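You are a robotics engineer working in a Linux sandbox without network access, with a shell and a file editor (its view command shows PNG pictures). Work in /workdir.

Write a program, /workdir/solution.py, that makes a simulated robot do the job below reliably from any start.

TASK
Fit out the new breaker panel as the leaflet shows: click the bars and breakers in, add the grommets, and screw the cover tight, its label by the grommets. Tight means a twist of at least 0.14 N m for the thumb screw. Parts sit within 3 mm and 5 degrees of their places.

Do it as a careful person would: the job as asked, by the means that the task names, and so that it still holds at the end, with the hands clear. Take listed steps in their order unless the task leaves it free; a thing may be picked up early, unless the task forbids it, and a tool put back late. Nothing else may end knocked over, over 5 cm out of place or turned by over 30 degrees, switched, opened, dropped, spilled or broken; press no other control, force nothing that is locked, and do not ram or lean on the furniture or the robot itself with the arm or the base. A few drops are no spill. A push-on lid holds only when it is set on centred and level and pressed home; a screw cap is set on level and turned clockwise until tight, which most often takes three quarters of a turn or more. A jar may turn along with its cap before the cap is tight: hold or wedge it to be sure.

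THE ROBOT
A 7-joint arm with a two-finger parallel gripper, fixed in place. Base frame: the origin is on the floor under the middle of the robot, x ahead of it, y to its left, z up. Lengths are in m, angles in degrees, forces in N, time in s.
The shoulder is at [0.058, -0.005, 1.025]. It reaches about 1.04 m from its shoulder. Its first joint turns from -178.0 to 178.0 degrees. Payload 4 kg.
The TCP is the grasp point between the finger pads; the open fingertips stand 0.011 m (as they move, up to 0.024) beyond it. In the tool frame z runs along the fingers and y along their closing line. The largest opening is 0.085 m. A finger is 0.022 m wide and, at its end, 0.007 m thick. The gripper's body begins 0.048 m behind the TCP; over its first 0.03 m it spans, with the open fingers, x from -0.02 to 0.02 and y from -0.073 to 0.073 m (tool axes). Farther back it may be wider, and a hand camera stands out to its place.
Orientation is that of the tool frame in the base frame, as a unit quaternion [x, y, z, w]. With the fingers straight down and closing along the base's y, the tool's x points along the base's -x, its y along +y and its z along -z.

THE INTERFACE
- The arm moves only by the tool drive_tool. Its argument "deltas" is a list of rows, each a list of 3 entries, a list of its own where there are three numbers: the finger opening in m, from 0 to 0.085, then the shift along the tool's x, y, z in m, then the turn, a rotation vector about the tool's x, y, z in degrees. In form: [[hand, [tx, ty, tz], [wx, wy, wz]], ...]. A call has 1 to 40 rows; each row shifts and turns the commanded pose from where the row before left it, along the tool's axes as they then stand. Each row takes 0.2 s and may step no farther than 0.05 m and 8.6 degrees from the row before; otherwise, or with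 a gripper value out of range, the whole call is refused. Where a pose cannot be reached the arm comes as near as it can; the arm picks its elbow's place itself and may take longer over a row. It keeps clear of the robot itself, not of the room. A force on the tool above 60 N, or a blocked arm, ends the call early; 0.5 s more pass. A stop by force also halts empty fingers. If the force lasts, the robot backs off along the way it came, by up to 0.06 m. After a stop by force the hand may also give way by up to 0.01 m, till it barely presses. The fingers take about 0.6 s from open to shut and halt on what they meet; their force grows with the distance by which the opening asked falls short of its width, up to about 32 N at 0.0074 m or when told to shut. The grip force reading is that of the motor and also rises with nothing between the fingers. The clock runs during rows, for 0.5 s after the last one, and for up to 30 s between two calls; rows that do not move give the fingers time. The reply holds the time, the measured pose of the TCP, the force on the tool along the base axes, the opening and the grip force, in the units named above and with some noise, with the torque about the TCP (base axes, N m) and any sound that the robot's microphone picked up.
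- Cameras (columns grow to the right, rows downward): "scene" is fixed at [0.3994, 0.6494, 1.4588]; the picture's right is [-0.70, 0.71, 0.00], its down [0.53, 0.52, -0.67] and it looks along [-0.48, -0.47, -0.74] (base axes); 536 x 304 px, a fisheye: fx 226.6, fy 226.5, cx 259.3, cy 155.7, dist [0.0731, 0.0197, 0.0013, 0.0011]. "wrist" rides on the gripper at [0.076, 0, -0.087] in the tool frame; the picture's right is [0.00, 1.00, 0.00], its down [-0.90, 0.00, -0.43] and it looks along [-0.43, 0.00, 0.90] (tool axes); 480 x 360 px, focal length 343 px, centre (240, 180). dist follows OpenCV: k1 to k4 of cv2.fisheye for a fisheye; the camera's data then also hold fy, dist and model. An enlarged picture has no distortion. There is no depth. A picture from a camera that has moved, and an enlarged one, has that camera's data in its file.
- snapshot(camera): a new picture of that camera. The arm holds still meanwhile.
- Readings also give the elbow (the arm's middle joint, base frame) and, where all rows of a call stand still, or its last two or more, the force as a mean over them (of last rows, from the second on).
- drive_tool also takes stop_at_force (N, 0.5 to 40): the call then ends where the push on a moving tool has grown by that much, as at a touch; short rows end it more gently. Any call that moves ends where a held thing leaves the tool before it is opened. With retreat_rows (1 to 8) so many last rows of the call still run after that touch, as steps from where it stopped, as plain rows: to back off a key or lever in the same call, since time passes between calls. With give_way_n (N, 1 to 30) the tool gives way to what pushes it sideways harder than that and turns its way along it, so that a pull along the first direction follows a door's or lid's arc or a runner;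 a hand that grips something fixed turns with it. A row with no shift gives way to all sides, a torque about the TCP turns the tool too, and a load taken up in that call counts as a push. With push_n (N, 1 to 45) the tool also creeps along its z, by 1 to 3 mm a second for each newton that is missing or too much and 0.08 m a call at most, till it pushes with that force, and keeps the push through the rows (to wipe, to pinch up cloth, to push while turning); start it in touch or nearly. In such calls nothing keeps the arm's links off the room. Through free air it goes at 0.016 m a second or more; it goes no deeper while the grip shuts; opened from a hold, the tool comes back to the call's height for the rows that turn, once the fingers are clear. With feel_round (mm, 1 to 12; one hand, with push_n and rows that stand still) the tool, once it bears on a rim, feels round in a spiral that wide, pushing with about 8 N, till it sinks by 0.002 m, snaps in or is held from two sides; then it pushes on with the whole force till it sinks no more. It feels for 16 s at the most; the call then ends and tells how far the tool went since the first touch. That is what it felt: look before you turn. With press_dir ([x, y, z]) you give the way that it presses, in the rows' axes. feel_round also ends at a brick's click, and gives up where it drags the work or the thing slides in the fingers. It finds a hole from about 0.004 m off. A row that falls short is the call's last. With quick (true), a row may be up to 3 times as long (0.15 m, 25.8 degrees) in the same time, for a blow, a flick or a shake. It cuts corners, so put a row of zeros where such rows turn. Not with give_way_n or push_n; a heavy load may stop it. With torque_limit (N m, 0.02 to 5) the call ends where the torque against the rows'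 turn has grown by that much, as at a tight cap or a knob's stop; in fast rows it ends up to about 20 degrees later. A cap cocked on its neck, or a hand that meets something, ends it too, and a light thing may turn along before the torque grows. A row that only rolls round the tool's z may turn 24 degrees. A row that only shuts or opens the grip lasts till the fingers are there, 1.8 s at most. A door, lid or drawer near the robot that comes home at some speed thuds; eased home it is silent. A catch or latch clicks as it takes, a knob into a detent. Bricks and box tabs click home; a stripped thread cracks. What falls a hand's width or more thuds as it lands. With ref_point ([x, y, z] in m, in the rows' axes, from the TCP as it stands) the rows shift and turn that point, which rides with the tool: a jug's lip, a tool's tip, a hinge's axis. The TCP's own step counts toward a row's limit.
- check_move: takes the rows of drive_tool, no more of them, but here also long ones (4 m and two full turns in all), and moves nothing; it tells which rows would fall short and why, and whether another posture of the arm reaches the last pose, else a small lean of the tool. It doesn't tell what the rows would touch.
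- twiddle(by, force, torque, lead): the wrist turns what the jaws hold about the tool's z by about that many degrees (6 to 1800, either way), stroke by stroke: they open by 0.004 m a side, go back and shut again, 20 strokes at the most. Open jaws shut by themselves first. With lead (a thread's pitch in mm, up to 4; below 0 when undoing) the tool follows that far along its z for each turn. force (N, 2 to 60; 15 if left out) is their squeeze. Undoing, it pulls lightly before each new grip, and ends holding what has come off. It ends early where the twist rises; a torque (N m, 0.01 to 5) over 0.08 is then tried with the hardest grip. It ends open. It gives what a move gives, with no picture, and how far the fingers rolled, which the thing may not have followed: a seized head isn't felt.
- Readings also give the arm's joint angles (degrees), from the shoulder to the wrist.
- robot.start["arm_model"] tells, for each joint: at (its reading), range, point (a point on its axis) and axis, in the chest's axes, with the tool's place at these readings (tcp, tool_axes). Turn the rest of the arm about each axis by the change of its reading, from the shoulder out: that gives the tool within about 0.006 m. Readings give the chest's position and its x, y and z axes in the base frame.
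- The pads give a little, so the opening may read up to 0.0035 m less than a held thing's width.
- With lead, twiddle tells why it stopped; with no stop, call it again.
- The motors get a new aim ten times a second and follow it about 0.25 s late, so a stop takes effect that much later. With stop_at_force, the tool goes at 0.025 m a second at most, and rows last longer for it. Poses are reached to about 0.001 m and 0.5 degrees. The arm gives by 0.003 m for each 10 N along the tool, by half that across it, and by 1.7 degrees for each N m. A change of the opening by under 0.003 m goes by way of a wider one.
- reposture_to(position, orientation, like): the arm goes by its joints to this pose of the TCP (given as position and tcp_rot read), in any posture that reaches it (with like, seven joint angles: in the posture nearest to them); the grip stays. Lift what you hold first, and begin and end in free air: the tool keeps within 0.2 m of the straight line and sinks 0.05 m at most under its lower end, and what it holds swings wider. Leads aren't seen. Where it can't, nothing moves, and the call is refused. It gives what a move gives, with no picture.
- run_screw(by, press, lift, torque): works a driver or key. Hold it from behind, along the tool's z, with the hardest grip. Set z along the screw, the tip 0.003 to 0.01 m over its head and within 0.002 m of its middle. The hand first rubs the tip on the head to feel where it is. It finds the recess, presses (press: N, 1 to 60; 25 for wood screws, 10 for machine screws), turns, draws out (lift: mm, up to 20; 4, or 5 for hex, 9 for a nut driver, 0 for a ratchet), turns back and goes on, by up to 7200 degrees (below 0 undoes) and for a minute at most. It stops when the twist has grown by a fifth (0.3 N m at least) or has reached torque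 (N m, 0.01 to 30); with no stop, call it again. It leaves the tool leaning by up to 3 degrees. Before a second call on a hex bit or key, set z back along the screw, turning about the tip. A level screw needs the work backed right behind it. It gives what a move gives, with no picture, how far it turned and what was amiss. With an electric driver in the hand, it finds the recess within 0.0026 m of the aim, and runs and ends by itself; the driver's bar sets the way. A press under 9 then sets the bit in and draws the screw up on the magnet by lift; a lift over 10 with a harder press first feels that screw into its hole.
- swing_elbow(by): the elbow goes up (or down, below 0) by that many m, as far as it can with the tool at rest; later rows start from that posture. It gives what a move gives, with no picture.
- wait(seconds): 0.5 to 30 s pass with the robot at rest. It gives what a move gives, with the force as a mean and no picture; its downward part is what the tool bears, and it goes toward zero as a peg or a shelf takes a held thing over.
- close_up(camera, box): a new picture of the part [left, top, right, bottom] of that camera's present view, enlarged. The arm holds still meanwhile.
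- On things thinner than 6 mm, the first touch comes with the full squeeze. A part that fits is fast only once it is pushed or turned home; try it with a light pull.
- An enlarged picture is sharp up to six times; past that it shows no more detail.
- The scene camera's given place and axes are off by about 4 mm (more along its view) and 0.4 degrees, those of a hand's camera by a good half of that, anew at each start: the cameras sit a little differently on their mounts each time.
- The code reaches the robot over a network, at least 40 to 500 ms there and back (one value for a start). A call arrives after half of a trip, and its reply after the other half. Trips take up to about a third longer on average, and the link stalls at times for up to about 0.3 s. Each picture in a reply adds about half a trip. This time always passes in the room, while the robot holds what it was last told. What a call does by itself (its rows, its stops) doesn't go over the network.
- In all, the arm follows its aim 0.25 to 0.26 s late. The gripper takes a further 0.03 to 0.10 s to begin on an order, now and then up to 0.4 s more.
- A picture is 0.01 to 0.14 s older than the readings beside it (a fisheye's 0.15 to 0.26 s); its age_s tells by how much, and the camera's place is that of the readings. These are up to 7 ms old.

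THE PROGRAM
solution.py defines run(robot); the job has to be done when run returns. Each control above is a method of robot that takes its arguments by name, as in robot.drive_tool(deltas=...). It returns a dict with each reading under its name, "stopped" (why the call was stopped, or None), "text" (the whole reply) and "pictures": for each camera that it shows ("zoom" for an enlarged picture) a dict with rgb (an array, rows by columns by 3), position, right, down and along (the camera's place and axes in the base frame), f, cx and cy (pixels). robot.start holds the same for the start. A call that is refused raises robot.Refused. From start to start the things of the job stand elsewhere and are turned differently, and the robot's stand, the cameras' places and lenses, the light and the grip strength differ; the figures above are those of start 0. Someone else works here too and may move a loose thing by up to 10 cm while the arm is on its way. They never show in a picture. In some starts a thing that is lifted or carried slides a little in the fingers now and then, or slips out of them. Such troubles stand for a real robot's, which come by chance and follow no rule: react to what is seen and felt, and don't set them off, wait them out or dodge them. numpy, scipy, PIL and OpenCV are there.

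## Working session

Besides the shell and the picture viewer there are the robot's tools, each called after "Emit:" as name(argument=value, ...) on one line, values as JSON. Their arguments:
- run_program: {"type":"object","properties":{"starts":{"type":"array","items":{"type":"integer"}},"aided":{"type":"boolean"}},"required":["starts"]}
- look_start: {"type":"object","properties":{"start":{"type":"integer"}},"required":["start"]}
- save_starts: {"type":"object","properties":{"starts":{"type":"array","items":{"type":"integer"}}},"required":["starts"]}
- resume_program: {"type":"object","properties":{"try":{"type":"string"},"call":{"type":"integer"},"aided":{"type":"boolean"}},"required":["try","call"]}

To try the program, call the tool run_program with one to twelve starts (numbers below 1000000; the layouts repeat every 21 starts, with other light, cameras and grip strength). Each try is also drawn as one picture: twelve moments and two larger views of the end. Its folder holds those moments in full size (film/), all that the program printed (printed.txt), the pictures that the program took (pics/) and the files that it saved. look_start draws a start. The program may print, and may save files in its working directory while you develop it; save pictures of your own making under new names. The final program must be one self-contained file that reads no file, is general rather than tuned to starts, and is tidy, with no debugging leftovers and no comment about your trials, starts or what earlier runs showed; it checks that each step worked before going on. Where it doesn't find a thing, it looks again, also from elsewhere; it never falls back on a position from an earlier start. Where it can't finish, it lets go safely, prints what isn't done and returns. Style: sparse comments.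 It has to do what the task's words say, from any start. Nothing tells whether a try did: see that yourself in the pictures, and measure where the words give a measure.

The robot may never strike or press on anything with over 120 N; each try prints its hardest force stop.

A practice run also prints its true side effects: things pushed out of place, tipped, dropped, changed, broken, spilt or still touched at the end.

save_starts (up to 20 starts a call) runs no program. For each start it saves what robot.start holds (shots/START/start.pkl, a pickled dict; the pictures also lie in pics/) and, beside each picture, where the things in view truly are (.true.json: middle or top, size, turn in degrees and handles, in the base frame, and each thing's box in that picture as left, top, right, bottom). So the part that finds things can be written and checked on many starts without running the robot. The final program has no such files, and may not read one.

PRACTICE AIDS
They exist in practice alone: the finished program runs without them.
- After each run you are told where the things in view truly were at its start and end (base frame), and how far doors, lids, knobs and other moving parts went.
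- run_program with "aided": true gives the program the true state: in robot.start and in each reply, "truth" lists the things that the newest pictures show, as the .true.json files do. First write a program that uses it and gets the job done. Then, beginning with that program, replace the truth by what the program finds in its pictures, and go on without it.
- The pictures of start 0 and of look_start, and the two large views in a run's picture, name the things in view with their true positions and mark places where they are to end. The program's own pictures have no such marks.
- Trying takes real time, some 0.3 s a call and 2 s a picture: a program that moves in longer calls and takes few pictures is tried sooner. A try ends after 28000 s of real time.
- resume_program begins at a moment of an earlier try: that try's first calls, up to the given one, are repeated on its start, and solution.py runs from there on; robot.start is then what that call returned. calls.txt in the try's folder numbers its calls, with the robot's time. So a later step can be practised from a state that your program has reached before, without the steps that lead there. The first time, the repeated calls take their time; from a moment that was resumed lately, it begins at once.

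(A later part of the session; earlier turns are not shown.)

```bash
cd /workdir; cat src/f_grips.py
```

```text
# ---------------------------------------------------------------- grips

ROOM = 0.003


class Grips:
    """The ways to hold a shape: poses of the tool in the shape's frame, with their widths and costs.
    A pinch is a closing axis, the block between the pads, the pads' offsets, the area that suffices and a penalty."""

    def __init__(self, shape, pinches, step=15):
        parts = [self.sample(shape, step, *pinch) for pinch in pinches]
        self.poses = Pose.join([part[0] for part in parts])
        self.width, self.cost, self.central = [np.concatenate([part[i] for part in parts]) for i in (1, 2, 3)]
        self.lever = np.linalg.norm((self.poses.backed(-fingertip(self.width)[:, None]).p - shape.middle)[:, :2], axis=1)

    @staticmethod
    def sample(shape, step, axis, block, offsets, enough, penalty, balance=None):
        low, high = np.sort(np.reshape(block, (3, 2))).T * MM
        width, centre = (high - low)[axis], (low + high) / 2
        ticks = [[a + 1e-4] if i == axis else np.arange(a + MM / 2, b, MM) for i, (a, b) in enumerate(zip(low, high))]
        face = np.array(list(itertools.product(*ticks)))
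        face = face[shape.solids.distances(face).min(1) < 0.0004] - centre
        z = -EYE[2 if axis < 2 else 0]
        depths, lines, poses, costs = np.arange(38, 1.9, -0.5) * MM, [], [], []
        for angle, side, offset in itertools.product(np.arange(0, 360, step), (1, -1), np.array(offsets) * MM):
            R = about(axis, angle) @ np.c_[np.cross(side * EYE[axis], z), side * EYE[axis], z]
            x, _, along = (face @ R).T
            under = np.abs(x - offset) < 0.011
            if under.any() and (shape.rests[:, 2] @ shape.same @ R[:, 2]).min() < -0.3:
                tips = along[under].min() + depths
                covered = along[under] < tips[:, None]
                area = covered.sum(1)
                spots = covered @ face[under] / np.maximum(area, 1)[:, None]
                aside = np.abs(spots @ R[:, 0]) / 0.04 if balance is None else np.abs(spots[:, 1 - axis] - balance) / 0.004
                keep = (area > enough * (0.3 if balance is None else 0.12)) & (area < 1.6 * enough) & (aside < 1.5)
                keep &= tips < along[under].max() + 0.006
                poses.append(Pose(centre + np.outer(tips - fingertip(width), R[:, 2]) + offset * R[:, 0],
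                                  np.tile(R, (len(tips), 1, 1)))[keep])
                costs.append(penalty + (2.5 * np.maximum(1 - area / enough, 0) ** 2 + aside)[keep])
                lines += [(len(poses), offset == 0)] * keep.sum()
        poses, costs, (lines, central) = Pose.join(poses), np.concatenate(costs), np.array(lines).T
        keep = gaps(hand_shape(width + 0.002), poses, shape.solids, 0.002).min(1) > 0.0004
        keep &= gaps(hand_shape(width + 0.002)[4:], poses, shape.solids, 0.003).min(1) > 0.002
        keep = np.concatenate([np.nonzero(keep & (lines == line))[0][::4 if balance is None else 2] for line in np.unique(lines)])
        return poses[keep], np.full(len(keep), width), costs[keep], central[keep] > 0


@functools.cache
def grips_of(shape):
    if shape is COVER:
        offsets = np.arange(-12, 13, 3)
        ends = [(0, block, offsets, 70, 1.5, 0.004) for block in mirrored(115, 160, -23, 23, 0, 3, y=(1,))]
        sides = [(1, block, offsets, 70, 1.5, 0) for block in mirrored(-115, 115, 23, 95, 0, 3, x=(1,))]
        return Grips(shape, [(1, HANDLE, (-16, -8, 0, 8, 16), 380, 0)] + ends + sides, 7.5)
    if shape is SCREW:
        return Grips(shape, [(1, (-2, 2, -9.5, 9.5, 18.5, 28), (-5, 0, 5), 37, 0)])
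    if shape is GROMMET:
        block = (-15, 15, -6.5, 6.5, 0, 24)
        return Grips(shape, [(1, block, (-5, 0, 5), 300, 0), (0, block, (0,), 110, 0.3), (2, block, (0,), 170, 0.3)])
    if shape in (GROUND_BAR, NEUTRAL_BAR):
        return Grips(shape, [(axis, (-70, 70, -6, 6, 0, 14), (-54, -36, -20, -8, 0, 8, 20, 36, 54), 220, 0) for axis in (1, 2)], 7.5)
    w = shape.solids.half[0, 0] / MM
    return Grips(shape, [(1, (-w, w, -22, 22, 49.5, 60), (-8, -6, -4, 0, 4, 6, 8), 150, 0),
                         (1, (-w, w, -38, 38, 0, 49.5), (-12, -6, 0, 6, 12), 300, 0.6),
                         (0, (-w, w, -38, 38, 0, 60), (-28, -14, 0, 14, 28), 400, 0.2),
                         (2, (-w, w, -3, 22, 0, 60), (-4, 0, 4), 250, 1)])


class Move:
    """One pick and put: the tool's pose in the thing's frame, and where the thing goes.
    The fingers come down with slop on each side. With a push, the thing is not lifted but slid by that much."""

    def __init__(self, hold, width, target, final=False, slop=ROOM, push=None):
        self.hold, self.width, self.target, self.final, self.slop, self.push = hold, width, target, final, slop, push
        self.rough = slop != ROOM


class Planner(Scout):
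    STAGE_COST, GOOD_GRIP = 3, 4

    def __init__(self, robot):
        super().__init__(robot)
        self.misses = []

    def room(self, tools, width, world, opened=ROOM):
        """The least gap of the hand, shut and open at the poses and open on its way there."""
        wide, least = hand_shape(min(width + 2 * opened, 0.085)), np.full(len(tools), 0.008)
        for body, back in ((hand_shape(width + 0.001)[:4], 0), (wide, 0), (wide, 0.022), (wide, 0.045)):
            live = np.nonzero(least > 0.0008)[0]
            gap = gaps(body, tools[live].backed(back), world, 0.011)
            gap[:, 4:] -= 0.003
            least[live] = np.minimum(least[live], gap.min(1))
        return least

    def awkwardness(self, tools, widths, world, lift, opened=ROOM):
        """The cost of having the hand at each pose; infinite where it can't be. Poses that have failed cost more."""
        strain = np.maximum(self.arm.strain(tools), self.arm.strain(tools.raised(lift)))
        room = np.zeros(len(tools))
        for width in np.unique(widths):
            live = (strain < 0.97) & (widths == width)
            room[live] = self.room(tools[live], width, world, opened)
        costs = 1.5 * strain ** 2 + 2 * (1 + tools.R[:, 2, 2]) + (np.maximum(0.005 - room, 0) / 0.0035) ** 2
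        for miss in self.misses:
            alike = np.abs(np.sum(tools.R * miss.R, 1)).min(1) > 0.93
            costs += 1.5 * alike * (np.linalg.norm(tools.p - miss.p, axis=1) < 0.015)
        return np.where(room > 0.0008, costs, np.inf)

    def options(self, shape, poses, world, lean=70, lift=0.05, among=True):
        """The cost of every grip at each pose and symmetry."""
        grips = grips_of(shape)
        frames = poses.R[:, None] @ shape.same
        down, askew = [frames[..., 2, :] @ grips.poses.R[..., i].T for i in (2, 1)]
        n, i, g = index = np.nonzero((-down > np.cos(np.radians(lean))) & (np.abs(askew) < 0.8) & among)
        tools = shape.turned(poses[n], shape.same[i]) * grips.poses[g]
        costs = np.full(down.shape, np.inf)
        costs[index] = grips.cost[g] + 4 * askew[index] ** 2 + self.awkwardness(tools, grips.width[g], world, lift)
        return costs

    def free_spots(self, thing, world):
        """Two handy places of the bench with room for the thing."""
        spots = np.array([self.on_panel(x, y, 12) for x in range(-600, 601, 25) for y in range(-200, 351, 25)])
        lying = world[world.corners()[..., 2].max(1) > self.table + 0.002]
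        room = np.minimum(lying.distances(spots).min(1), self.from_edge(spots) - 0.03) - thing.shape.radius
        cost = 2 * np.linalg.norm(spots - thing.middle, axis=1) + 25 * np.maximum(0.07 - room, 0) + 100 * (room < 0.01)
        cost += 6 * np.maximum(np.abs(np.linalg.norm((spots - self.arm.shoulder)[:, :2], axis=1) - 0.53) - 0.04, 0)
        best = spots[np.argmin(cost)]
        return best, spots[np.argmin(cost + 10 * (np.linalg.norm(spots - best, axis=1) < 0.12))]

    def stages(self, thing, world):
        """Poses in which the thing could be set down for a new grip."""
        shape, turns = thing.shape, np.zeros((0, 3, 3))
        for rest, yaw in itertools.product(shape.rests[shape is SCREW:], range(0, 360, 30)):
            if not (shape.apart(turns, about(2, yaw) @ rest) < 10).any():
                turns = np.concatenate([turns, [about(2, yaw) @ rest]])
        poses = Pose.stack([shape.resting(*spot[:2], self.table + 0.008 * (shape is COVER), R)
                            for spot in self.free_spots(thing, world) for R in turns])
        return poses[gaps(shape.solids, poses.raised(0.005), world).min(1) > 0.004]

    def load(self, shape, hold, width):
        return Solids.join([hand_shape(width + 0.001), shape.solids.at(hold.inverse())])

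    def choose(self, thing, here, targets, costs, hover, world):
        """The cheapest move for which there is a way; only the first target is the final one."""
        shape, grips, arm = thing.shape, grips_of(thing.shape), self.arm
        total = here.min(0) + costs.min(1) + np.linalg.norm(targets.p - thing.pose.p, axis=1)[:, None]
        best = np.argsort(total, axis=None)[:400]
        n, g = np.unravel_index(best[np.isfinite(total.ravel()[best])], total.shape)
        holds = shape.turned(Pose(), shape.same) * grips.poses[g[:, None]]
        picks, puts = thing.pose * holds, targets[n[:, None]] * holds
        rolls = np.abs(arm.posture(picks)[0][:, :, None, 6] - arm.posture(puts)[0][:, None, :, 6])
        total = here.T[g][:, :, None] + costs[n, :, g][:, None] + rolls / 200
        total += np.linalg.norm(targets.p[n] - thing.pose.p, axis=1)[:, None, None]
        for _ in range(8):
            if not np.isfinite(total).any():
                break
            k, i, j = np.unravel_index(total.argmin(), total.shape)
            move = Move(holds[k, i], grips.width[g[k]], puts[k, j] * holds[k, i].inverse(), n[k] == 0)
            end = puts[k, j].moved(hover if move.final else UP * 0.012)
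            if self.way(end, self.load(shape, move.hold, move.width), world, 0.008, picks[k, i], laden=True):
                log('move', shape.name, 'final' if move.final else self.panel.inverse().of(move.target.p) / MM, 'cost', total.min(), 'w', move.width, 'hold', move.hold.p / MM, move.hold.R[:, 2], 'lean', between(picks[k, i].R[:, 2], -UP), between(puts[k, j].R[:, 2], -UP))
                return move
            log('  no way', total.min(), move.width, move.hold.p / MM, arm.posture(picks[k, i])[0], arm.posture(end)[0], arm.strain(picks[k, i]), arm.strain(end))
            alike = (angle_of(picks.R @ picks.R[k, i].T) < 20)[:, :, None] & (angle_of(puts.R @ puts.R[k, j].T) < 20)[:, None]
            total[alike & (n == n[k])[:, None, None]] = np.inf
        return None

    def plan(self, thing, seat, limit):
        """The next move toward the seat: straight there, or to a place where a better grip can be had.
        None if the thing, as it lies, has no grip that costs less than the limit."""
        shape, world = thing.shape, self.solids(thing)
        goal, hover = self.panel * Pose(seat.spot), self.panel.R @ seat.hover
        here = self.options(shape, Pose.stack([thing.pose]), world)[0]
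        there = self.options(shape, Pose.stack([goal]), world, 47, 0.085 if seat.aside else 0.045,
                             grips_of(shape).lever < (0.027 if seat.clicks else np.inf))
        if not here.min() < limit:
            return None
        if (here.min(0) + there[0].min(0)).min() < there.min() + 1.5 * self.STAGE_COST:
            move = self.choose(thing, here, Pose.stack([goal]), there, hover, world)
            if move:
                return move
        stages = self.stages(thing, world)
        if not len(stages):
            return None
        among = grips_of(shape).central & (grips_of(shape).cost < 1.2)
        for ends in here, there[0]:
            among[np.argsort(ends.min(0))[:120]] = True
        costs = self.options(shape, stages, world, 62, 0.03, among)
        least, holding = costs.min(1), there[0].min(0)
        for _ in range(3):
            onward = (least + holding).min(1) + self.STAGE_COST
            holding = np.minimum(holding, (least + onward[:, None]).min(0))
        return self.choose(thing, here, Pose.join([Pose.stack([goal]), stages]),
                           np.concatenate([there, costs + onward[:, None, None]]), hover, world)

    def rough_grips(self, thing, world, count=25000):
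        """Unlike pinches that come at the thing askew, the best first: cost, tool, width and slop."""
        shape, grips, random, found = thing.shape, grips_of(thing.shape), self.random, []
        own, frames = shape.solids.at(thing.pose), thing.pose.R[2] @ shape.same
        seeds = np.argwhere((frames @ grips.poses.R[..., 2].T < -0.5) & (np.abs(frames @ grips.poses.R[..., 1].T) < 0.7))
        for slop in (0.004, 0.008, 0.013) * bool(len(seeds)):
            i, g = random.choice(seeds, count).T
            tips = Pose(np.outer(fingertip(grips.width[g]) - 0.003, UP))
            jolts = random.normal(size=(count, 3)) * [22, 0, 22] * (random.random((count, 3)) < 0.55)
            jolted = Pose(random.normal(size=(count, 3)) * [0.005, 0.001, 0], turn(jolts))
            tools = shape.turned(thing.pose, shape.same[i]) * grips.poses[g] * tips * jolted * tips.inverse()
            handy = self.arm.strain(tools) < 0.97
            for width in np.unique(grips.width):
                k, wide = np.nonzero(handy & (grips.width[g] == width))[0], hand_shape(min(width + 2 * slop, 0.085))
                k = k[gaps(wide[:6], tools[k], world, 0.002).min(1) > 0]
                k = k[np.minimum(gaps(wide, tools[k], own, 0.002), gaps(wide, tools[k].backed(0.01), own, 0.002)).min(1) > MM]
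                bite = -gaps(hand_shape(0.5 * width)[:4], tools[k], own, MM).reshape(-1, 2, 2).min(1).max(1)
                k, bite = k[bite > 0.0015], bite[bite > 0.0015]
                costs = self.awkwardness(tools[k], grips.width[g[k]], world, 0.05, slop) + grips.cost[g[k]] + 50 * slop
                costs += np.linalg.norm(jolts[k], axis=1) / 20 + np.maximum(0.004 - bite, 0) / 0.002
                found += [(costs[j], tools[k[j]], width, slop) for j in np.argsort(costs)[:200] if np.isfinite(costs[j])]
        unlike = []
        for grip in sorted(found, key=lambda grip: grip[0]):
            if len(unlike) < 5 and all(angle_of(grip[1].R @ other[1].R.T) > 25 for other in unlike):
                unlike.append(grip)
        return unlike

    def havens(self, thing, world):
        """Poses just over free places, in which the thing faces the arm as it does now."""
        for spot in self.free_spots(thing, world):
            pan = turn(swing(*[(p - self.arm.shoulder) * [1, 1, 0] for p in (thing.middle, spot)]))
            yield thing.shape.resting(*spot[:2], self.table + 0.01, pan @ thing.pose.R)

    def plan_snatch(self, thing):
        """A move by a rough grip that lifts a small thing out of a corner."""
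        world = self.solids(thing)
        for (_, tool, width, slop), target in itertools.product(self.rough_grips(thing, world), self.havens(thing, world)):
            hold = thing.pose.inverse() * tool
            if self.way(target.raised(0.012) * hold, self.load(thing.shape, hold, width), world, 0.008, tool, laden=True):
                log('snatch', thing.shape.name, self.panel.inverse().of(target.p) / MM, width, slop, (self.panel.inverse() * tool).R[:, 2], (self.panel.inverse() * tool).R[:, 1])
                return Move(hold, width, target, slop=slop)
        return None

    def touches(self, thing, world, count=80000):
        """Unlike ways to set the shut fingers beside the thing: cost, tool, and the point and normal of the side."""
        shape, random, hand, own = thing.shape, self.random, hand_shape(0), thing.shape.solids.at(thing.pose)
        solid = shape.solids.distances(shape.skin[:, :3]).min(1) < 1e-4
        sides = random.choice(shape.skin[solid & (np.abs(shape.skin[:, 3:6] @ thing.pose.R[2]) < 0.7)], count)
        points, normals = thing.pose.of(sides[:, :3]), unit(sides[:, 3:6] @ thing.pose.R.T * [1, 1, 0])
        R = turn(random.normal(size=(count, 3)) * [25, 25, 0]) @ about(2, 45 * random.integers(8, size=count)) @ self.panel.R @ DOWN
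        tips = hand[:2].hull() @ transposed(R)
        heights = points[:, 2] - random.uniform(0, 0.01, count)
        tools = Pose(np.c_[(points + 0.022 * normals - tips.mean(1))[:, :2], heights - tips[..., 2].min(1)], R)
        k = np.nonzero((heights > self.table + 0.002) & (self.arm.strain(tools) < 0.97))[0]
        tools.p[k] -= normals[k] * (gaps(hand[:4], tools[k], own).min(1, keepdims=True) - 0.0025)
        k = k[gaps(hand[:6], tools[k], world, 0.002).min(1) > MM]
        k = k[np.minimum(gaps(hand, tools[k], own, 0.003), gaps(hand, tools[k].backed(0.012), own, 0.003)).min(1) > 0.002]
        bite = -gaps(hand[:4], tools[k].moved(-normals[k] * 0.012), own, MM).min(1)
        costs = self.awkwardness(tools[k], np.zeros(len(k)), world, 0.03, 0) + (np.maximum(0.006 - bite, 0) / 0.002) ** 2
        costs += (heights[k] - own.corners()[..., 2].min()) / 0.02
        chosen = []
        for i in np.argsort(costs)[:np.sum(costs < 8)]:
            near = np.linalg.norm(points[k[chosen]] - points[k[i]], axis=1) < 0.25 * shape.radius
            if not (near & (normals[k[chosen]] @ normals[k[i]] > 0.8)).any():
                chosen.append(i)
        return zip(costs[chosen], tools[k[chosen]], points[k[chosen]], normals[k[chosen]])

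    def slides(self, thing, world):
        """Drags by a rough grip and pushes with shut fingers: cost, move, and the poses that the thing goes through."""
        shape, steps, back = thing.shape, np.linspace(0, 1, 7), thing.pose.inverse()
        for (cost, tool, width, slop), heading in itertools.product(self.rough_grips(thing, world), range(0, 360, 45)):
            for push in np.outer((0.03, 0.06), about(2, heading)[:, 0]):
                way = Pose(np.outer(steps, push), about(2, 0 * steps)) * thing.pose
                yield 0.3 * cost, Move(back * tool, width, way[-1], slop=slop, push=push), way
        inertia = 0.8 * np.sum((thing.pose.of(shape.skin[:, :3]) - thing.middle)[:, :2] ** 2, 1).mean()
        for cost, tool, point, normal in self.touches(thing, world):
            for push in np.outer((0.022, 0.038, 0.058, 0.083), -normal):
                lever = point - thing.middle
                yaw = np.degrees(np.cross(lever, push)[2] / (inertia + lever[:2] @ lever[:2]))
                way = Pose(point + np.outer(steps, push), about(2, steps * yaw)) * Pose(-point) * thing.pose
                if abs(yaw) < 40:
                    yield 1 + 0.5 * cost + abs(yaw) / 50, Move(back * tool, 0, way[-1], slop=0, push=push), way

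    def plan_slide(self, thing, limit):
        """A slide that takes the thing to where it has a grip within the limit; with no limit, nearer to the arm will do."""
        shape, world, box = thing.shape, self.solids(thing), PANEL.solids.at(self.panel)
        others = Solids.join([other.shape.solids.at(other.pose) for other in self.known(thing)])
        moves, costs = [], []
        for cost, move, way in self.slides(thing, world):
            far, tool = np.linalg.norm(move.push), thing.pose * move.hold
            jam, sweep = [max(-gaps(shape.solids, way.raised(0.003), solids, MM).min(), 0) for solids in (box, others)]
            hand, route = hand_shape(min(move.width + 2 * move.slop, 0.085)), self.arm.route([tool.moved(move.push)], tool, 0.005)
            if jam < 0.002 + 0.3 * far * (move.width == 0) and self.from_edge(move.target.of(shape.middle)) > 0.04 \
                    and self.passable(route, hand, world, 0.0008):
                moves.append(move)
                costs.append(cost + 8 * far + 100 * jam + 400 * sweep)
        if not moves:
            return None
        targets = Pose.stack([move.target for move in moves])
        onward = self.options(shape, targets, world, among=grips_of(shape).cost < 1.2).min((1, 2))
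        after, before = [np.linalg.norm(p - self.arm.shoulder, axis=-1) for p in (targets.of([shape.middle])[:, 0], thing.middle)]
        onward = np.minimum(onward, np.where(after < before - 0.01, 10 + 50 * (after - before), np.inf))
        best = np.argmin(costs + np.where(onward < limit, onward, np.inf))
        log('slide', shape.name, len(moves), moves[best].width, moves[best].slop, np.sort(costs + onward)[:5], onward[best], 'from', self.panel.inverse().of((thing.pose * moves[best].hold).backed(-0.024).p) / MM, moves[best].push @ self.panel.R / MM, (self.panel.inverse() * thing.pose * moves[best].hold).R[:, 2], 'to', self.panel.inverse().of(targets[best].of(shape.middle)) / MM, (targets[best] * thing.pose.inverse()).yaw)
        return moves[best] if onward[best] < limit else None

    def next_move(self, loose, seat):
        """One of the loose things and its next move: by a good grip, by a slide toward one, or as best it can be had."""
        for limit in (self.GOOD_GRIP, np.inf):
            for thing in loose:
                move = self.plan(thing, seat, limit)
                if move:
                    return thing, move
            for thing in loose:
                snatch = limit > self.GOOD_GRIP and thing.shape is not COVER
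                move = snatch and self.plan_snatch(thing) or self.plan_slide(thing, limit)
                if move:
                    return thing, move
        raise Failure(f'there is no grip for the {seat.shape.name}')
```

```bash
cd /workdir; cat src/g_job.py
```

```text
# ---------------------------------------------------------------- handling

HEAD, THREAD, LEAD = 0.019, 0.005, 0.0008
TIGHT, HARD = 0.145, 0.24
TRIES = ((1, 0), (-1, 0), (0, 1), (0, -1), (1, 1), (-1, -1), (1, -1), (-1, 1), (2, 0), (-2, 0), (0, 2), (0, -2))


class Seat:
    """A place in the box (mm): where a part ends, from where it goes in and how hard it is pushed."""

    def __init__(self, shape, x, y, z, entry, push, clicks=False, aside=0):
        self.shape, self.spot, self.push, self.clicks = shape, np.array([x, y, z]) * MM, push, clicks
        self.entry, self.aside, self.thing = entry * MM, aside * MM, None
        self.hover = np.array([self.aside, 0, self.entry + 0.012])

    @property
    def filled(self):
        return self.thing is not None and self.thing.placed


def leaflet_seats():
    """Bars, breakers from the left, grommets, cover and screws, in the leaflet's order."""
    seats = [Seat(NEUTRAL_BAR, 0, 65, SEAT, 5.5, 10, True), Seat(GROUND_BAR, 0, -65, SEAT, 5.5, 10, True)]
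    left = -6 * PITCH
    for shape in (MAIN, DOUBLE, RED_20, BLUE_15, YELLOW_GF, RED_20, RED_20, BLUE_15, YELLOW_GF, BLUE_15):
        width = PITCH * (2 if shape in (MAIN, DOUBLE) else 1)
        seats.append(Seat(shape, left + width / 2, 0, BUS, 6.5, 14, True, 15))
        left += width
    seats += [Seat(GROMMET, x, -93, NOTCH, RIM - NOTCH, 8) for x in (-80, 0, 80)]
    seats += [Seat(COVER, 0, 0, RIM, 10, 4)]
    return seats + [Seat(SCREW, x, y, RIM - 6, 9, 3) for x, y in HOLES]


class Crank:
    """The arc on which the tool goes round a screw, clockwise from begin to end (degrees)."""

    def __init__(self, arm, seated, hold, begin, end):
        self.arm, self.seated, self.hold, self.begin, self.end = arm, seated, hold, begin, end
        self.start = seated * Pose(R=about(2, begin)) * hold
        self.pace = 18 if np.linalg.norm(hold.p[:2]) < MM and hold.R[2, 2] < -0.999 else 8.2

    @property
    def angle(self):
        return self.begin + 20 - (self.begin + 20 - (self.seated.inverse() * self.arm.pose * self.hold.inverse()).yaw) % 360

    def swivel(self, to, pace, sink=0, **options):
        angles = np.linspace(self.angle, to, int(abs(to - self.angle) / pace) + 2)
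        arc = self.seated * Pose(np.outer(np.linspace(0, sink, len(angles)), -UP), about(2, angles)) * self.hold
        self.arm.follow(Pose.join([Pose.stack([self.arm.pose]), arc[1:]]), quick=pace > 8.5, **options)

    def twist(self, by, pace, torque):
        """Turns on by that much or to the arc's end; True if the screw withstands the torque."""
        to = max(self.angle - by, self.end)
        self.swivel(to, pace, 0.0003 + (self.angle - to) / 360 * LEAD, torque_limit=torque)
        return 'torque' in self.arm.stopped

    def go_back(self):
        self.swivel(self.begin, self.pace, settle=1)
        if np.linalg.norm(self.arm.pose.p - self.start.p) > 0.0015 or angle_of(self.arm.pose.R @ self.start.R.T) > 3:
            self.arm.home_in(self.start, 0.001, 2)


class Fitter(Planner):
    def __init__(self, robot):
        super().__init__(robot)
        self.seats = leaflet_seats()
        self.held = self.hold = self.width = None

    @property
    def held_pose(self):
        return self.arm.pose * self.hold.inverse()

    def opening_for(self, tool, width, world):
        """The widest useful opening that keeps the fingers off the neighbours."""
        rooms = np.array([0.009, 0.006, 0.0045, ROOM])
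        tools = Pose.stack([tool])
        gap = np.array([self.room(tools, width, world, room)[0] for room in rooms])
        return min(width + 2 * rooms[np.argmax(gap >= min(gap[-1], 0.004) - 3e-4)], 0.085)

    def inspect(self, thing):
        """Measures the thing anew from where the hand is."""
        shape, view = thing.shape, self.arm.picture()
        seen = Sighting(self.evidence(shape, [view], thing), thing.pose, FLAT, (4, 3, 2, 1.5, 1, 0.7))
        log(' inspect', shape.name, seen.fit, seen.colour, seen.edge, (seen.pose.p - thing.pose.p) / MM, turn_vector(seen.pose.R @ thing.pose.R.T)[2])
        keep(self, 'inspect', view, shape, seen.pose)
        if seen.fit < 0.45 or seen.edge < 0.25 and seen.colour < 0.2:
            thing.lose()
            raise Mishap(f'the {shape.name} is not where it was')
        if thing.views and self.slack(shape, thing.pose) is FREE:
            seen = self.sight(self.evidence(shape, thing.views + [view], thing), thing.pose)
        thing.pose = seen.pose
        self.review([view], thing.middle, 0.15, thing)
        if self.lost():
            raise Mishap('a neighbour is not where it was')

    def approach(self, thing, move):
        """Brings the fingers round the thing, or beside it; gives their opening."""
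        arm, world = self.arm, self.solids(thing)

        def opening():
            if move.rough:
                return min(move.width + 2 * move.slop, 0.085)
            return self.opening_for(thing.pose * move.hold, move.width, world)

        arm.opening = opening()
        reached = self.travel((thing.pose * move.hold).backed(0.055))
        if reached:
            self.inspect(thing)
            tool = thing.pose * move.hold
            if self.room(Pose.stack([tool]), move.width, world, move.slop)[0] < -0.002:
                raise Mishap(f'the {thing.shape.name} needs another grip')
            arm.opening, arm.aim = opening(), arm.pose
            arm.move(tool.backed(0.04), settle=1)
            if arm.move(tool, step=0.01, stop_at_force=5) or np.linalg.norm(arm.pose.p - tool.p) < 0.003:
                arm.home_in(tool, 0.0008, 2)
                return arm.opening
            log(' blocked', (arm.pose.p - tool.p) / MM, arm.force, arm.stopped[:40])
            self.let_go(arm.opening)
        self.misses.append(thing.pose * move.hold)
        if reached:
            thing.lose()
        raise Mishap(f'the {thing.shape.name} was not reached')

    def pick(self, thing, move):
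        arm, opening = self.arm, self.approach(thing, move)
        tool = thing.pose * move.hold
        arm.grip(0 if move.rough else move.width - 0.011)
        arm.hold_still(1)
        log(' grip', arm.width / MM, (arm.pose.p - tool.p) / MM, arm.force)
        if not (arm.width > 0.004 if move.rough else -0.004 < arm.width - move.width < 0.0028):
            self.misses.append(tool)
            self.let_go(opening)
            thing.lose()
            raise Mishap(f'the {thing.shape.name} was missed')
        off = arm.pose.R.T @ (tool.p - arm.pose.p)
        twist = turn_vector(arm.pose.R.T @ tool.R)
        self.hold = move.hold * Pose(off * [1, 0, 1], about(1, twist[1])).inverse()
        self.held, self.width, thing.views = thing, max(move.width, arm.width * move.rough), []

    def slide(self, thing, move):
        """Drags or pushes the thing over what it lies on; it has to be looked for afterwards."""
        arm, opening = self.arm, self.approach(thing, move)
        self.misses.append(arm.pose)
        arm.grip(0)
        start = arm.pose
        arm.move(arm.aim.moved(move.push + UP * MM), step=0.005, stop_at_force=15)
        log(' slid', arm.width / MM, (arm.pose.p - start.p) @ self.panel.R / MM, arm.force, arm.stopped[:40])
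        thing.pose = thing.pose.moved((arm.pose.p - start.p) * [1, 1, 0])
        thing.lose()
        if not move.width:
            arm.move(arm.aim.moved(-0.003 * unit(move.push)))
        self.let_go(opening)

    def let_go(self, opening):
        """Opens the fingers and draws them back."""
        arm = self.arm
        arm.grip(opening)
        self.held = None
        arm.move(arm.aim.backed(0.025), step=0.008, stop_at_force=8)
        arm.move(arm.aim.backed(0.03), step=0.015, settle=2)

    def check_grip(self):
        arm, thing = self.arm, self.held
        if 'left the tool' in arm.stopped or arm.width < arm.opening + 0.003:
            thing.pose, self.held = self.held_pose, None
            log(' DROP', thing.shape.name, self.panel.inverse().of(thing.middle) / MM, arm.width, arm.heard)
            thing.lose()
            arm.move(arm.aim.raised(0.06), step=0.02)
            raise Mishap(f'the {thing.shape.name} slipped out of the fingers')

    def carry(self, pose):
        """Takes the held thing to a pose, low and slowly."""
        arm, thing = self.arm, self.held
        for margin in (0.03,) * (thing.shape is COVER) + (0.014, 0.009, 0.005):
            stops = self.way(pose * self.hold, self.load(thing.shape, self.hold, self.width), self.solids(thing), margin, laden=True)
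            arrived = stops and arm.move(*stops, step=0.02, angle=4 if thing.shape is COVER else 8.2, settle=2)
            log(' carry', arrived, arm.force, stops and [q.p[2] - self.table for q in stops], arm.stopped)
            self.check_grip()
            if arrived:
                return
        raise Mishap(f'there is no way to carry the {thing.shape.name}')

    def look_in_hand(self):
        """Measures how the thing sits in the fingers, since it may have slid."""
        arm, shape = self.arm, self.held.shape
        arm.hold_still(1)
        self.check_grip()
        view = arm.picture().expect(self.scenery(self.held))

        def fit(pose, slack):
            pose, fits = align(shape, pose, [view], slack, (2, 1.5, 1, 0.5, 0.3, 0.3), arm.pose.R)
            return fits.mean(), pose

        slack = (0.003, 0.0005, 0.003, 0.05, 0.05, 0.005) if shape is COVER else (0.002, 0.0001, 0.002, 0.002, 0.03, 0.002)
        steady = fit(self.held_pose, (0.0007, 0.0001, 0.0001, 0.002, 0.002, 0.002))[0]
        slid, pose = max((fit(self.held_pose.raised(-slide), slack) for slide in (0, 0.003, 0.006, 0.009)), key=lambda f: f[0])
        log(' in hand', shape.name, steady, slid, (pose.of(shape.middle) - self.held_pose.of(shape.middle)) @ self.panel.R / MM, turn_vector(arm.pose.R.T @ pose.R @ self.held_pose.R.T @ arm.pose.R))
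        keep(self, 'hand', view, shape, self.held_pose)
        if slid > max(steady + 0.12, 0.5):
            self.hold = pose.inverse() * arm.pose

    def lower(self, target, force, beyond):
        """Goes straight down till the force is met; gives the height that is left."""
        arm = self.arm
        arm.move(arm.aim.raised(target.p[2] - self.held_pose.p[2] - beyond), step=0.004, stop_at_force=force, settle=1)
        log(' lower', (self.held_pose.p - target.p) @ self.panel.R / MM, arm.force, arm.heard, arm.stopped[:50])
        self.check_grip()
        return self.held_pose.p[2] - target.p[2]

    def feel(self, target, force):
        self.arm.feel_down(force, 3)
        log(' felt', (self.held_pose.p - target.p) @ self.panel.R / MM, self.arm.force, self.arm.heard)
        self.check_grip()
        return self.held_pose.p[2] - target.p[2]

    def hover(self, pose, within=0.0004):
        self.arm.move(pose * self.hold, step=0.008, settle=1)
        self.check_grip()
        self.arm.home_in(pose * self.hold, within)
        self.check_grip()

    def release(self):
        thing, arm = self.held, self.arm
        thing.pose = self.held_pose
        self.let_go(self.opening_for(arm.pose, self.width, self.solids(thing)))

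    def set_down(self, target):
        thing = self.held
        self.carry(target.raised(0.012))
        self.look_in_hand()
        self.hover(target.raised(0.005), 0.001)
        self.lower(target, 5 if thing.shape is COVER else 2, 0.03)
        self.release()
        thing.pose = thing.shape.levelled(thing.pose, self.table) or thing.pose

    def put_aside(self):
        """Sets down what is in the hand: on a free place, or else right where it is."""
        arm, thing = self.arm, self.held
        thing.pose = self.held_pose
        for target in list(self.havens(thing, self.solids(thing))):
            with contextlib.suppress(Mishap):
                if self.held:
                    self.set_down(target)
        if self.held:
            arm.move(arm.aim.raised(self.table - arm.aim.p[2]), step=0.005, stop_at_force=6)
            self.release()
        thing.lose()

    def holds_fast(self):
        """Tries the part with a light pull."""
        arm = self.arm
        held = not arm.move(arm.aim.raised(0.008), step=0.002, stop_at_force=5)
        log(' pull', held, arm.force, arm.stopped[:50])
        self.check_grip()
        return held

    def push_in(self, seat, target, feeling):
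        """One try at pushing the held part home from where it hovers."""
        arm = self.arm
        left = self.lower(target, seat.push, 0.008)
        for _ in range(feeling):
            if 'snap' not in arm.heard and left > 0.0025:
                left = self.feel(target, seat.push)
        if not seat.clicks:
            return left < (0.01 if seat.shape is GROMMET else 0.0025)
        if 'snap' not in arm.heard and left < 0.0035:
            left = self.lower(target, 2 * seat.push, 0.014)
        return 'snap' in arm.heard or left < 0.001 and self.holds_fast()

    def insert(self, seat, target):
        """Pushes the held part home, trying round about where it lands on an edge."""
        arm, thing = self.arm, self.held
        for i, (dx, dy) in enumerate(((0, 0),) * 2 + TRIES):
            if i in (0, 1, 4, 8):
                self.look_in_hand()
            self.hover(target.moved(self.panel.R @ [dx * MM, dy * MM, seat.entry + 0.003]))
            if self.push_in(seat, target, (i < 2 and seat.shape is not COVER) * (1 + (seat.shape is SCREW))):
                self.release()
                thing.pose, thing.fast = target, seat.clicks
                return
            arm.move(arm.aim.raised(target.p[2] + seat.entry + 0.005 - self.held_pose.p[2]), step=0.005)
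            self.check_grip()
        self.misses.append(target * self.hold)
        raise Mishap(f'the {thing.shape.name} does not go in')

    def verify(self, thing):
        """Looks whether the part sits where it was put."""
        shape, target = thing.shape, thing.pose
        if shape is COVER:
            self.measure(thing)
            holes = np.c_[HOLES, np.zeros(4)] * MM
            off = thing.pose.of(holes) - target.of(holes)
            log(' holes', off @ self.panel.R / MM)
            if np.linalg.norm(off[:, :2], axis=1).max() > 0.0022 or np.abs(off[:, 2]).max() > 0.0025:
                raise Mishap('the cover is not in its place')
            thing.pose = Pose(np.r_[thing.pose.p[:2], target.p[2]], about(2, thing.pose.yaw))
        else:
            view = self.arm.picture()
            slack = (0.0007, 0.0007, 0.004) if shape is SCREW else (0.003,) * 3
            seen = Sighting(self.evidence(shape, [view], thing), target, slack + (0.03,) * 3, (3, 2, 1.5, 1, 0.7))
            keep(self, 'placed', view, shape, target)
            off, twist = seen.pose.of(shape.middle) - thing.middle, between(seen.pose.R[:, 2], target.R[:, 2])
            log(' verify', seen.fit, seen.colour, seen.edge, off @ self.panel.R / MM, turn_vector(seen.pose.R @ target.R.T) @ self.panel.R)
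            if not thing.fast and (seen.fit < 0.45 or np.linalg.norm(off) > 0.0028 or twist > 5):
                thing.lose()
                raise Mishap(f'the {shape.name} is not in its place')
        thing.placed = True

    def sits_in(self, thing, goal):
        shape = thing.shape
        return np.linalg.norm(thing.middle - goal.of(shape.middle)) < 0.002 and shape.apart(thing.pose.R, goal.R) < 4

    def advance(self, seat, loose):
        """Makes one move with one of the loose things."""
        thing, move = self.next_move(loose, seat)
        seat.thing = thing
        if move.push is not None:
            self.slide(thing, move)
            return
        self.pick(thing, move)
        if move.final:
            self.carry(move.target.moved(self.panel.R @ seat.hover))
            self.insert(seat, move.target)
            self.verify(thing)
        else:
            self.set_down(move.target)
            if move.rough:
                thing.lose()

    def install(self, seat):
        shape, goal = seat.shape, self.panel * Pose(seat.spot)
        for _ in range(16):
            try:
                while self.lost():
                    self.seek(self.lost()[0])
                loose = [thing for thing in self.things if thing.shape is shape and not thing.placed]
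                loose.sort(key=lambda thing: (not self.sits_in(thing, goal), thing is not seat.thing,
                                              np.linalg.norm(thing.middle - goal.p)))
                if shape in (GROMMET, SCREW) and self.sits_in(loose[0], goal):
                    seat.thing, loose[0].pose, loose[0].placed = loose[0], goal, True
                elif shape is COVER and not loose[0].views:
                    self.measure(loose[0])
                else:
                    self.advance(seat, loose)
            except Mishap as mishap:
                log('MISHAP', mishap)
                if self.held:
                    self.put_aside()
            if seat.filled:
                return
        raise Failure(f'the {shape.name} could not be fitted')

    def crank(self, seat):
        """The hold and arc that allow the longest turn about a screw."""
        grips, seated = grips_of(SCREW), self.panel * Pose(seat.spot - UP * THREAD)
        costs = self.options(SCREW, seated * Pose(np.zeros((3, 3)), about(2, [0, 5, 10])), self.solids(seat.thing), 65, 0.01)
        easy = costs.transpose(1, 0, 2).reshape(72, -1) < grips.cost + 3
        runs = np.zeros(easy.shape)
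        for i in range(144):
            runs[i % 72] = (runs[(i - 1) % 72] + 1) * easy[i % 72]
        merit = 2 * np.log(np.clip(runs, 0.01, 50)) - 2 * grips.cost - 2 * grips.poses.R[:, 2, 2]
        merit -= 20 * np.linalg.norm(grips.poses.p[:, :2], axis=1)
        top, g = np.unravel_index(merit.argmax(), merit.shape)
        log(' strokes', runs[top, g] * 5 - 5, grips.poses.p[g] / MM, grips.poses.R[g, :, 2], grips.cost[g])
        if runs[top, g] < 4:
            raise Failure('a thumb screw is out of reach')
        return Crank(self.arm, seated, grips.poses[g], 5 * top, 5 * (top + 1 - min(runs[top, g], 51)))

    def take_crank(self, seat):
        """Brings the open fingers round a screw's head."""
        arm = self.arm
        for _ in range(4):
            if abs(arm.joints[2]) > 20:
                self.travel(self.overview(0))
                self.unfold()
            crank, arm.opening = self.crank(seat), HEAD + 0.009
            if self.travel(crank.start.backed(0.035)):
                if arm.move(crank.start, step=0.008, stop_at_force=6):
                    arm.home_in(crank.start, 0.0006, 3)
                    return crank
                self.let_go(arm.opening)
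            self.misses += [crank.start] * 2
        raise Failure('there is no way to a thumb screw')

    def tighten(self, seat):
        """Runs the screw down stroke by stroke till, freshly gripped, it withstands the twist that counts as tight."""
        arm, crank, turned = self.arm, self.take_crank(seat), 0
        opening, needed = arm.opening, 360 * THREAD / LEAD
        while turned < 2 * needed:
            arm.grip(0)
            if abs(arm.width - HEAD) > 0.004:
                break
            tight = turned > 0.75 * needed and crank.twist(20, 4, TIGHT)
            hard = crank.twist(30, 6, HARD) if tight else crank.twist(360, crank.pace, HARD)
            log('  stroke', int(turned), int(crank.begin - crank.angle), tight, hard, arm.width / MM, arm.force, arm.heard)
            if tight:
                seat.thing.pose, seat.thing.fast = crank.seated, True
                break
            turned += max(crank.begin - crank.angle, 40)
            arm.grip(opening)
            crank.go_back()
        self.let_go(opening)

    def fit_out(self):
        self.survey()
        for count, seat in enumerate(self.seats, 1):
            if seat.shape is COVER:
                self.review(self.look_twice(self.on_panel(0, -60, 60), 0.3), self.panel.p, 0.2)
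            for earlier in self.seats[:count]:
                if not earlier.filled:
                    self.install(earlier)
                if seat.shape is SCREW and earlier.shape is GROMMET:
                    earlier.thing.fast = True
            log('FILLED', count - 1)
        for seat in self.seats[-len(HOLES):]:
            self.tighten(seat)
        self.verify(self.seats[-len(HOLES) - 1].thing)

    def stand_clear(self):
        """Leaves the hand empty, open and above the work."""
        if self.held:
            self.put_aside()
        if self.panel is not None and self.travel(self.overview(0)):
            self.arm.grip(0.085)

    def undone(self):
        missing = [f'{seat.shape.name} not fitted' for seat in self.seats if not seat.filled]
        return missing + ['thumb screw not known to be tight' for seat in self.seats[-len(HOLES):]
                          if seat.filled and not seat.thing.fast]


def run(robot):
    fitter = Fitter(robot)
    for step in (fitter.fit_out, fitter.stand_clear):
        try:
            step()
        except (Failure, Mishap, robot.Refused) as trouble:
            print(f'Stopped: {trouble}.')
    undone = fitter.undone()
    print('Not done: ' + ', '.join(undone) + '.' if undone else 'The panel is fitted out and its cover is tight.')
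```

```bash
cd /workdir; cat dev/fw.py dev/hook.py dev/build.sh dev/x6.py dev/sub.py dev/t20.py dev/t44.py dev/t33.py dev/lg.sh; ls runs | tail -30; ls runs/018_start61 | head
```

```text
import glob, json, pickle, time, sys
SRC=''.join(open(f).read() for f in sorted(glob.glob('/workdir/src/*.py')))
open('/tmp/src_all.py','w').write(SRC); exec(compile(SRC,'/tmp/src_all.py','exec'))
from PIL import Image
def loadpic(f):
    d=json.load(open(f[:-4]+'.json')); d['rgb']=np.array(Image.open(f).convert('RGB')); return d
def save(im,f='my/m.png'): Image.fromarray(np.asarray(im).astype(np.uint8)).save('/workdir/'+f)
def tile(ims,cols):
    h=max(i.shape[0] for i in ims); w=max(i.shape[1] for i in ims); W=np.zeros((h*((len(ims)+cols-1)//cols),w*cols,3),np.uint8)
    for k,i in enumerate(ims): W[k//cols*h:k//cols*h+i.shape[0],k%cols*w:k%cols*w+i.shape[1]]=i
    return W
class FakeArm:
    def __init__(s): s.mount=Pose(); s.tone=TABLE_TONE; s.width=0.085; s.lens=Pose([0.076,0,-0.0876],np.array([[0,1,0],[-0.9028,0,-0.43],[-0.43,0,0.9028]]).T)
    def view(s,pic,width=0.085):
        if isinstance(pic,str): pic=loadpic(pic)
        s.pose=s.reading=camera_pose(pic)*s.lens.inverse(); s.bias=EYE; s.width=width; return View(pic,s)
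def draw(view,items,k=2,im=None):
    if im is None: im=cv2.resize(view.rgb,None,fx=k,fy=k,interpolation=cv2.INTER_CUBIC)
    for shape,pose,*c in items:
        rows=view.outline(shape,pose)
        for (u,v) in view.project(pose.of(rows[:,:3]))[0]:
            cv2.circle(im,(int(round((u+.5)*k-.5)),int(round((v+.5)*k-.5))),1 if k>1.5 else 0,c[0] if c else (255,0,255),-1)
    return im
PAL=np.array([(200,160,110),(255,240,190),(130,130,140),(0,0,0),(255,0,0),(0,0,255),(255,255,0),(0,170,0),(255,255,255),(190,130,0),(150,220,255),(255,0,255)],np.uint8)
RUNS=sorted(glob.glob('/workdir/runs/011_start*')+glob.glob('/workdir/runs/012_start*'))
def loadrun(r):
    a=FakeArm(); fs=sorted(glob.glob(r+'/pics/*_wrist.png'))[1:]
    c=pickle.load(open(r+'/cal.pkl','rb')); a.mount=Pose(*c['mount'])
    vs=[a.view(f) for f in fs[-13:]]
    a.tone=np.median([v.tone for v in vs[:6]],0); vs=[a.view(f) for f in fs[-13:]]
    return a,vs,Pose(*c['panel'])
SHAPES={s.name:s for s in list(globals().values()) if isinstance(s,Shape)}
def loaditems(r): return [(SHAPES[n],Pose(p,R)) for n,p,R in pickle.load(open(r+'/items.pkl','rb'))]
np.set_printoptions(suppress=True,linewidth=250,precision=2)
def fmt(a):
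    if isinstance(a,(float,np.floating)): return '%.3g'%a
    if isinstance(a,np.ndarray): return '['+' '.join('%.*f'%(1 if np.abs(a).max()>1.01 else 3,x) for x in a.ravel())+']'
    if isinstance(a,list): return '['+' '.join(map(fmt,a))+']'
    return str(a)
QUIET=[0]
def log(*a):
    if not QUIET[0]: print(*map(fmt,a))
def keep(*a): pass
note=keep
class Dummy:
    Refused=KeyError
    def __init__(s,n): s.start=pickle.load(open(f'/workdir/shots/{n}/start.pkl','rb'))
def job_of(r):
    n=int(r.split('start')[1])%21; s=Fitter(Dummy(n)); items=loaditems(r); s.panel=items[0][1]; s.table=s.panel.p[2]-0.0004; s.surveyed=True
    for sh,p in items[1:]: next(t for t in s.things if t.shape is sh and t.pose is None).pose=p
    return s
def picfiles(r):
    calls=[l.split() for l in open(r+'/calls.txt') if l.split()[0].isdigit()]
    calls=[int(c[0]) for c in calls if c[3] in ('snapshot','close_up')]
    fs=sorted([f for f in glob.glob(r+'/pics/*.png') if not f.split('/')[-1].startswith('000')],key=lambda f:int(f.split('/')[-1].split('_')[0]))
    return dict(zip(calls[len(calls)-len(fs):],fs))
def keeps(r):
    out=[]; f=open(r+'/keep.pkl','rb'); pf=picfiles(r)
    while True:
        try: d=pickle.load(f)
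        except EOFError: return out
        d['run']=r; d['file']=pf.get(d['call']); out.append(d)
def job_from(d,n=None):
    s=Fitter(Dummy(0)); a=s.arm
    s.panel,s.table,a.mount,a.tone,a.opening,a.width,s.surveyed=Pose(*d['panel']),d['table'],Pose(*d['mount']),d['tone'],d['opening'],d['width'],True
    a.shoulder,a.upper,a.fore,a.wrist=d['arm']; a.lens=Pose(*d['lens']); a.reading=Pose(*d['tool']); a.bias=d.get('bias',EYE); a.aim=a.pose
    for t,(n,p,placed) in zip(sorted(s.things,key=lambda t:t.shape.name),sorted(d['things'],key=lambda t:t[0])): t.pose,t.placed=p and Pose(*p),placed
    return s
def view_of(d,s=None):
    s=s or job_from(d); return View(loadpic(d['file']),s.arm)
def ortho2(view,pose,origin,u,v,ulim,vlim,k=8):
    U,V=np.meshgrid(np.arange(ulim[0],ulim[1],1/k),np.arange(vlim[1],vlim[0],-1/k))
    P=(np.array(origin)+U[...,None]*np.array(u)+V[...,None]*np.array(v))*MM
    px=view.project(pose.of(P.reshape(-1,3)))[0].reshape(U.shape+(2,)).astype(np.float32)
    im=cv2.remap(view.rgb,px,None,cv2.INTER_CUBIC)
    for x in range(int(np.ceil(ulim[0]/5)*5),int(ulim[1]),5):
        cv2.line(im,(int((x-ulim[0])*k),0),(int((x-ulim[0])*k),10 if x%10==0 else 5),(255,0,255))
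        if x%10==0: cv2.putText(im,str(x),(int((x-ulim[0])*k)+2,18),0,.35,(255,0,255))
    for y in range(int(np.ceil(vlim[0]/5)*5),int(vlim[1]),5):
        cv2.line(im,(0,int((vlim[1]-y)*k)),(10,int((vlim[1]-y)*k)),(255,0,255)); cv2.putText(im,str(y),(12,int((vlim[1]-y)*k)+3),0,.35,(255,0,255))
    return im


import time, pickle, os, traceback
np.set_printoptions(suppress=True, linewidth=250, precision=2)
LOG=open('log.txt','w'); CLOCK=[0,0.0]; T0=time.process_time()
def fmt(a):
    if isinstance(a,(float,np.floating)): return '%.3g'%a
    if isinstance(a,np.ndarray): return '['+' '.join('%.*f'%(1 if np.abs(a).max()>1.01 else 3,x) for x in a.ravel())+']'
    if isinstance(a,list): return '['+' '.join(map(fmt,a))+']'
    return str(a)
def log(*a): LOG.write('%d %.0f/%.0f '%(CLOCK[0],CLOCK[1],time.process_time()-T0)+' '.join(map(fmt,a))+'\n'); LOG.flush()
def state(s): return dict(panel=(s.panel.p,s.panel.R),table=s.table,mount=(s.arm.mount.p,s.arm.mount.R),tone=s.arm.tone,bias=s.arm.bias,lens=(s.arm.lens.p,s.arm.lens.R),width=s.arm.width,opening=s.arm.opening,
    arm=(s.arm.shoulder,s.arm.upper,s.arm.fore,s.arm.wrist),tool=(s.arm.reading.p,s.arm.reading.R),things=[(t.shape.name,None if t.pose is None else (t.pose.p,t.pose.R),t.placed) for t in s.things],call=CLOCK[0])
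def keep(s,kind,view,shape,pose):
    with open('keep.pkl','ab') as f: pickle.dump(dict(state(s),kind=kind,shape=shape.name,pose=(pose.p,pose.R)),f)
def checkpoint(s,name):
    s.arm.hold_still(1); pickle.dump(state(s),open(f'state_{name}.pkl','wb')); log('CHECKPOINT',name)
def restore(s,path):
    d=pickle.load(open(path,'rb')); a=s.arm
    s.panel,s.table,a.mount,a.tone,a.opening,s.surveyed=Pose(*d['panel']),d['table'],Pose(*d['mount']),d['tone'],d['opening'],True
    for t,(n,p,placed) in zip(sorted(s.things,key=lambda t:t.shape.name),sorted(d['things'],key=lambda t:t[0])): t.pose,t.placed=p and Pose(*p),placed
    CLOCK[0]=d['call']; a.bias=d.get('bias',EYE); a.aim=a.pose
def note(*a):
    with open('notes.pkl','ab') as f: pickle.dump((CLOCK[0],)+a,f)
class Spy:
    def __init__(s,robot,first=None):
        s.robot,s.start,s.Refused=robot,robot.start,robot.Refused
        if first: s.start={**pickle.load(open(first,'rb')),**{k:v for k,v in robot.start.items() if k!='pictures'}}
        else: pickle.dump(dict(robot.start),open('start.pkl','wb'))
    def __getattr__(s,name):
        def call(**k):
            CLOCK[0]+=1; r=getattr(s.robot,name)(**k); CLOCK[1]=r.get('t',CLOCK[1]); s.last=r; return r
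        return call
#!/bin/bash
cd /workdir; cat src/*.py dev/hook.py "$@" > solution.py; python3 -c "import ast;ast.parse(open('solution.py').read())" && wc -l solution.py
real_run=run
_tighten=Fitter.tighten
def tighten(s,seat):
    _tighten(s,seat)
    try:
        arm=s.arm; c=s.take_crank(seat); op=arm.opening; out=[]
        for lim in (0.12,0.14,0.16,0.18,0.20,0.23,0.26):
            if not out or c.angle-c.end<22:
                if out: arm.grip(op); c.go_back()
                arm.grip(0); F=arm.robot.last['grip_force']
            a=c.angle; t=c.twist(20,4,lim); out.append('%.2f:%s%.0f'%(lim,'T' if t else '-',a-c.angle))
            if not t: break
        log('EXP F',F,'tilt',between(c.hold.R[:,2],-UP),c.hold.p/MM,*out); s.let_go(op)
    except Exception: log(traceback.format_exc())
Fitter.tighten=tighten
def run(robot):
    try: real_run(Spy(robot))
    except Exception: log(traceback.format_exc()); print(traceback.format_exc())
import glob
def sub(f,a,b,n=1):
    f=glob.glob('/workdir/src/'+f+'_*.py')[0] if len(f)==1 else f
    s=open(f).read(); assert s.count(a)>=1,(f,a); open(f,'w').write(s.replace(a,b) if n==0 else s.replace(a,b,n))
def cut(f,a,b,new=''):
    f=glob.glob('/workdir/src/'+f+'_*.py')[0] if len(f)==1 else f
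    s=open(f).read(); i=s.index(a); j=s.index(b,i+1) if b else len(s); open(f,'w').write(s[:i]+new+s[j:])
from t18 import *
import os
def lay(n): return job_from(pickle.load(open(f'/workdir/my/lay_{n}.pkl','rb')))
LAYS=list(range(21))
def plan_all(s,which,limit=4):
    for k,seat in enumerate(leaflet_seats()):
        t=time.time(); goal=s.panel*Pose(seat.spot)
        ths=sorted([t for t in s.things if t.shape is seat.shape and not t.placed and t.pose],key=lambda t:np.linalg.norm(t.middle-goal.p))
        if not ths: continue
        th=ths[0]
        for _ in range(5*(k in which)):
            try: th,m=s.next_move(ths,seat)
            except Failure as e: print('NONE',e); break
            th.pose=m.target; ths.sort(key=lambda t:t is not th)
            if m.final: break
            if m.push is not None: pass
            elif m.slop>ROOM: th.pose=m.target.raised(-0.01)
            else: th.pose=th.shape.levelled(m.target.raised(-0.008*(th.shape is COVER)),s.table)
        th.pose,th.placed=goal,True
        if time.time()-t>8: print('   %.1fs'%(time.time()-t))
if __name__=='__main__':
    for n in eval(sys.argv[1]):
        print('LAYOUT',n); plan_all(lay(n),eval(sys.argv[2]))
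exec(open('/workdir/dev/fw.py').read())
r='/workdir/runs/018_start61'; d=keeps(r)[-1]; print(d['call'],d['kind'])
s=job_from(d); s.arm.width=0.085; pf=picfiles(r)
t=[t for t in s.things if t.shape is BLUE_15 and not t.placed][0]; t.pose=None
def view(c):
    pic=loadpic(pf[c]); s.arm.reading=camera_pose(pic)*s.arm.lens.inverse(); return View(pic,s.arm)
vs=[view(c) for c in sorted(pf) if 366<c<376]
t0=time.time(); spot=s.on_panel(69,5,30)
ev=s.evidence(BLUE_15,vs,t)
heaps=Floor(s.table,s.solids(t),spot)
poses=ev.search(s.any_turns(BLUE_15,False),heaps,lambda p:np.linalg.norm((p-spot)[:,:2],axis=1)<0.2,8000,10,tumble=True)
fs=sorted([s.sight(ev,p,BLUE_15.twins) for p in poses],key=lambda f:-f.merit)
for f in fs: print(s.panel.inverse().of(f.pose.of(BLUE_15.middle))/MM,f.pose.R[2],f.fit,f.colour,f.edge,f.merit,s.intrusion(BLUE_15,f.pose,t)/MM)
f=fs[0]; w=s.solids(t)
for i in range(len(w)):
    g=gaps(BLUE_15.solids,Pose.stack([f.pose]),w[i:i+1])[0]
    if g.min()<0.001: print(i,g/MM,s.panel.inverse().of(w.centre[i])/MM,w.half[i]/MM)
ims=[]
for v in vs:
    u=v.project(f.pose.of(BLUE_15.middle))[0]; im=draw(v,[(BLUE_15,f.pose)],3); x,y=(np.clip(u,75,[405,285])*3).astype(int); ims.append(im[y-225:y+225,x-225:x+225])
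save(tile(ims,4)); print(time.time()-t0)
import re,glob,sys,collections
acc=collections.defaultdict(list); rej=collections.defaultdict(list)
for f in sorted(glob.glob(f'/workdir/runs/{sys.argv[1]}_*/log.txt')):
    n=f.split('start')[1].split('/')[0]; calls=set()
    for l in open(f):
        m=re.match(r'(\d+) \S+\s+stock (.*) \[(.*)\] (\S+) (\S+) (\S+) (\S+) (\S+) (\S+) (\S+)',l)
        if m:
            calls.add(m[1]); v=[float(m[i]) for i in range(4,10)]
            if m[10]=='True': acc[m[2]].append((v[3],n,m[3],v))
            elif v[5]<4: rej[m[2]].append((v[3],n,m[3],v,m[10]))
    print(n,sorted(calls),end='; ')
print()
for k in acc:
    print(k,'merit median %.2f'%sorted(acc[k])[len(acc[k])//2][0])
    for a in sorted(acc[k])[:(4 if k in('thumb screw','cover rest') else 1)]: print('    acc',*a[1:])
    for a in sorted(rej[k])[::-1][:(3 if k in('thumb screw',) else 1)]: print('    rej',*a[1:])
#!/bin/bash
grep -v " stock\|CHECKP\| carry True\|panel fit\|File \|\^\^\|~~" /workdir/runs/$1/log.txt | sed 's/stopped in row [0-9]*: //; s/; the comm.*//; s/the force on the tool.*/F/; s/ cost / c/; s/0.000115/0/g; s/ breaker//; s/-0\.000/0/g; s/0\.000/0/g; s/\(\.[0-9]\)00/\1/g' | cut -c1-170
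014_start1
014_start26
014_start44
015_start1
016_start0
016_start1
016_start10
016_start5
017_start12
017_start13
017_start15
017_start16
017_start17
017_start18
017_start20
017_start22
017_start6
017_start8
018_start21
018_start29
018_start33
018_start34
018_start37
018_start38
018_start41
018_start43
018_start49
018_start51
018_start56
018_start61
calls.txt
film
film.png
keep.pkl
log.txt
pics
printed.txt
solution.py
start.pkl
```

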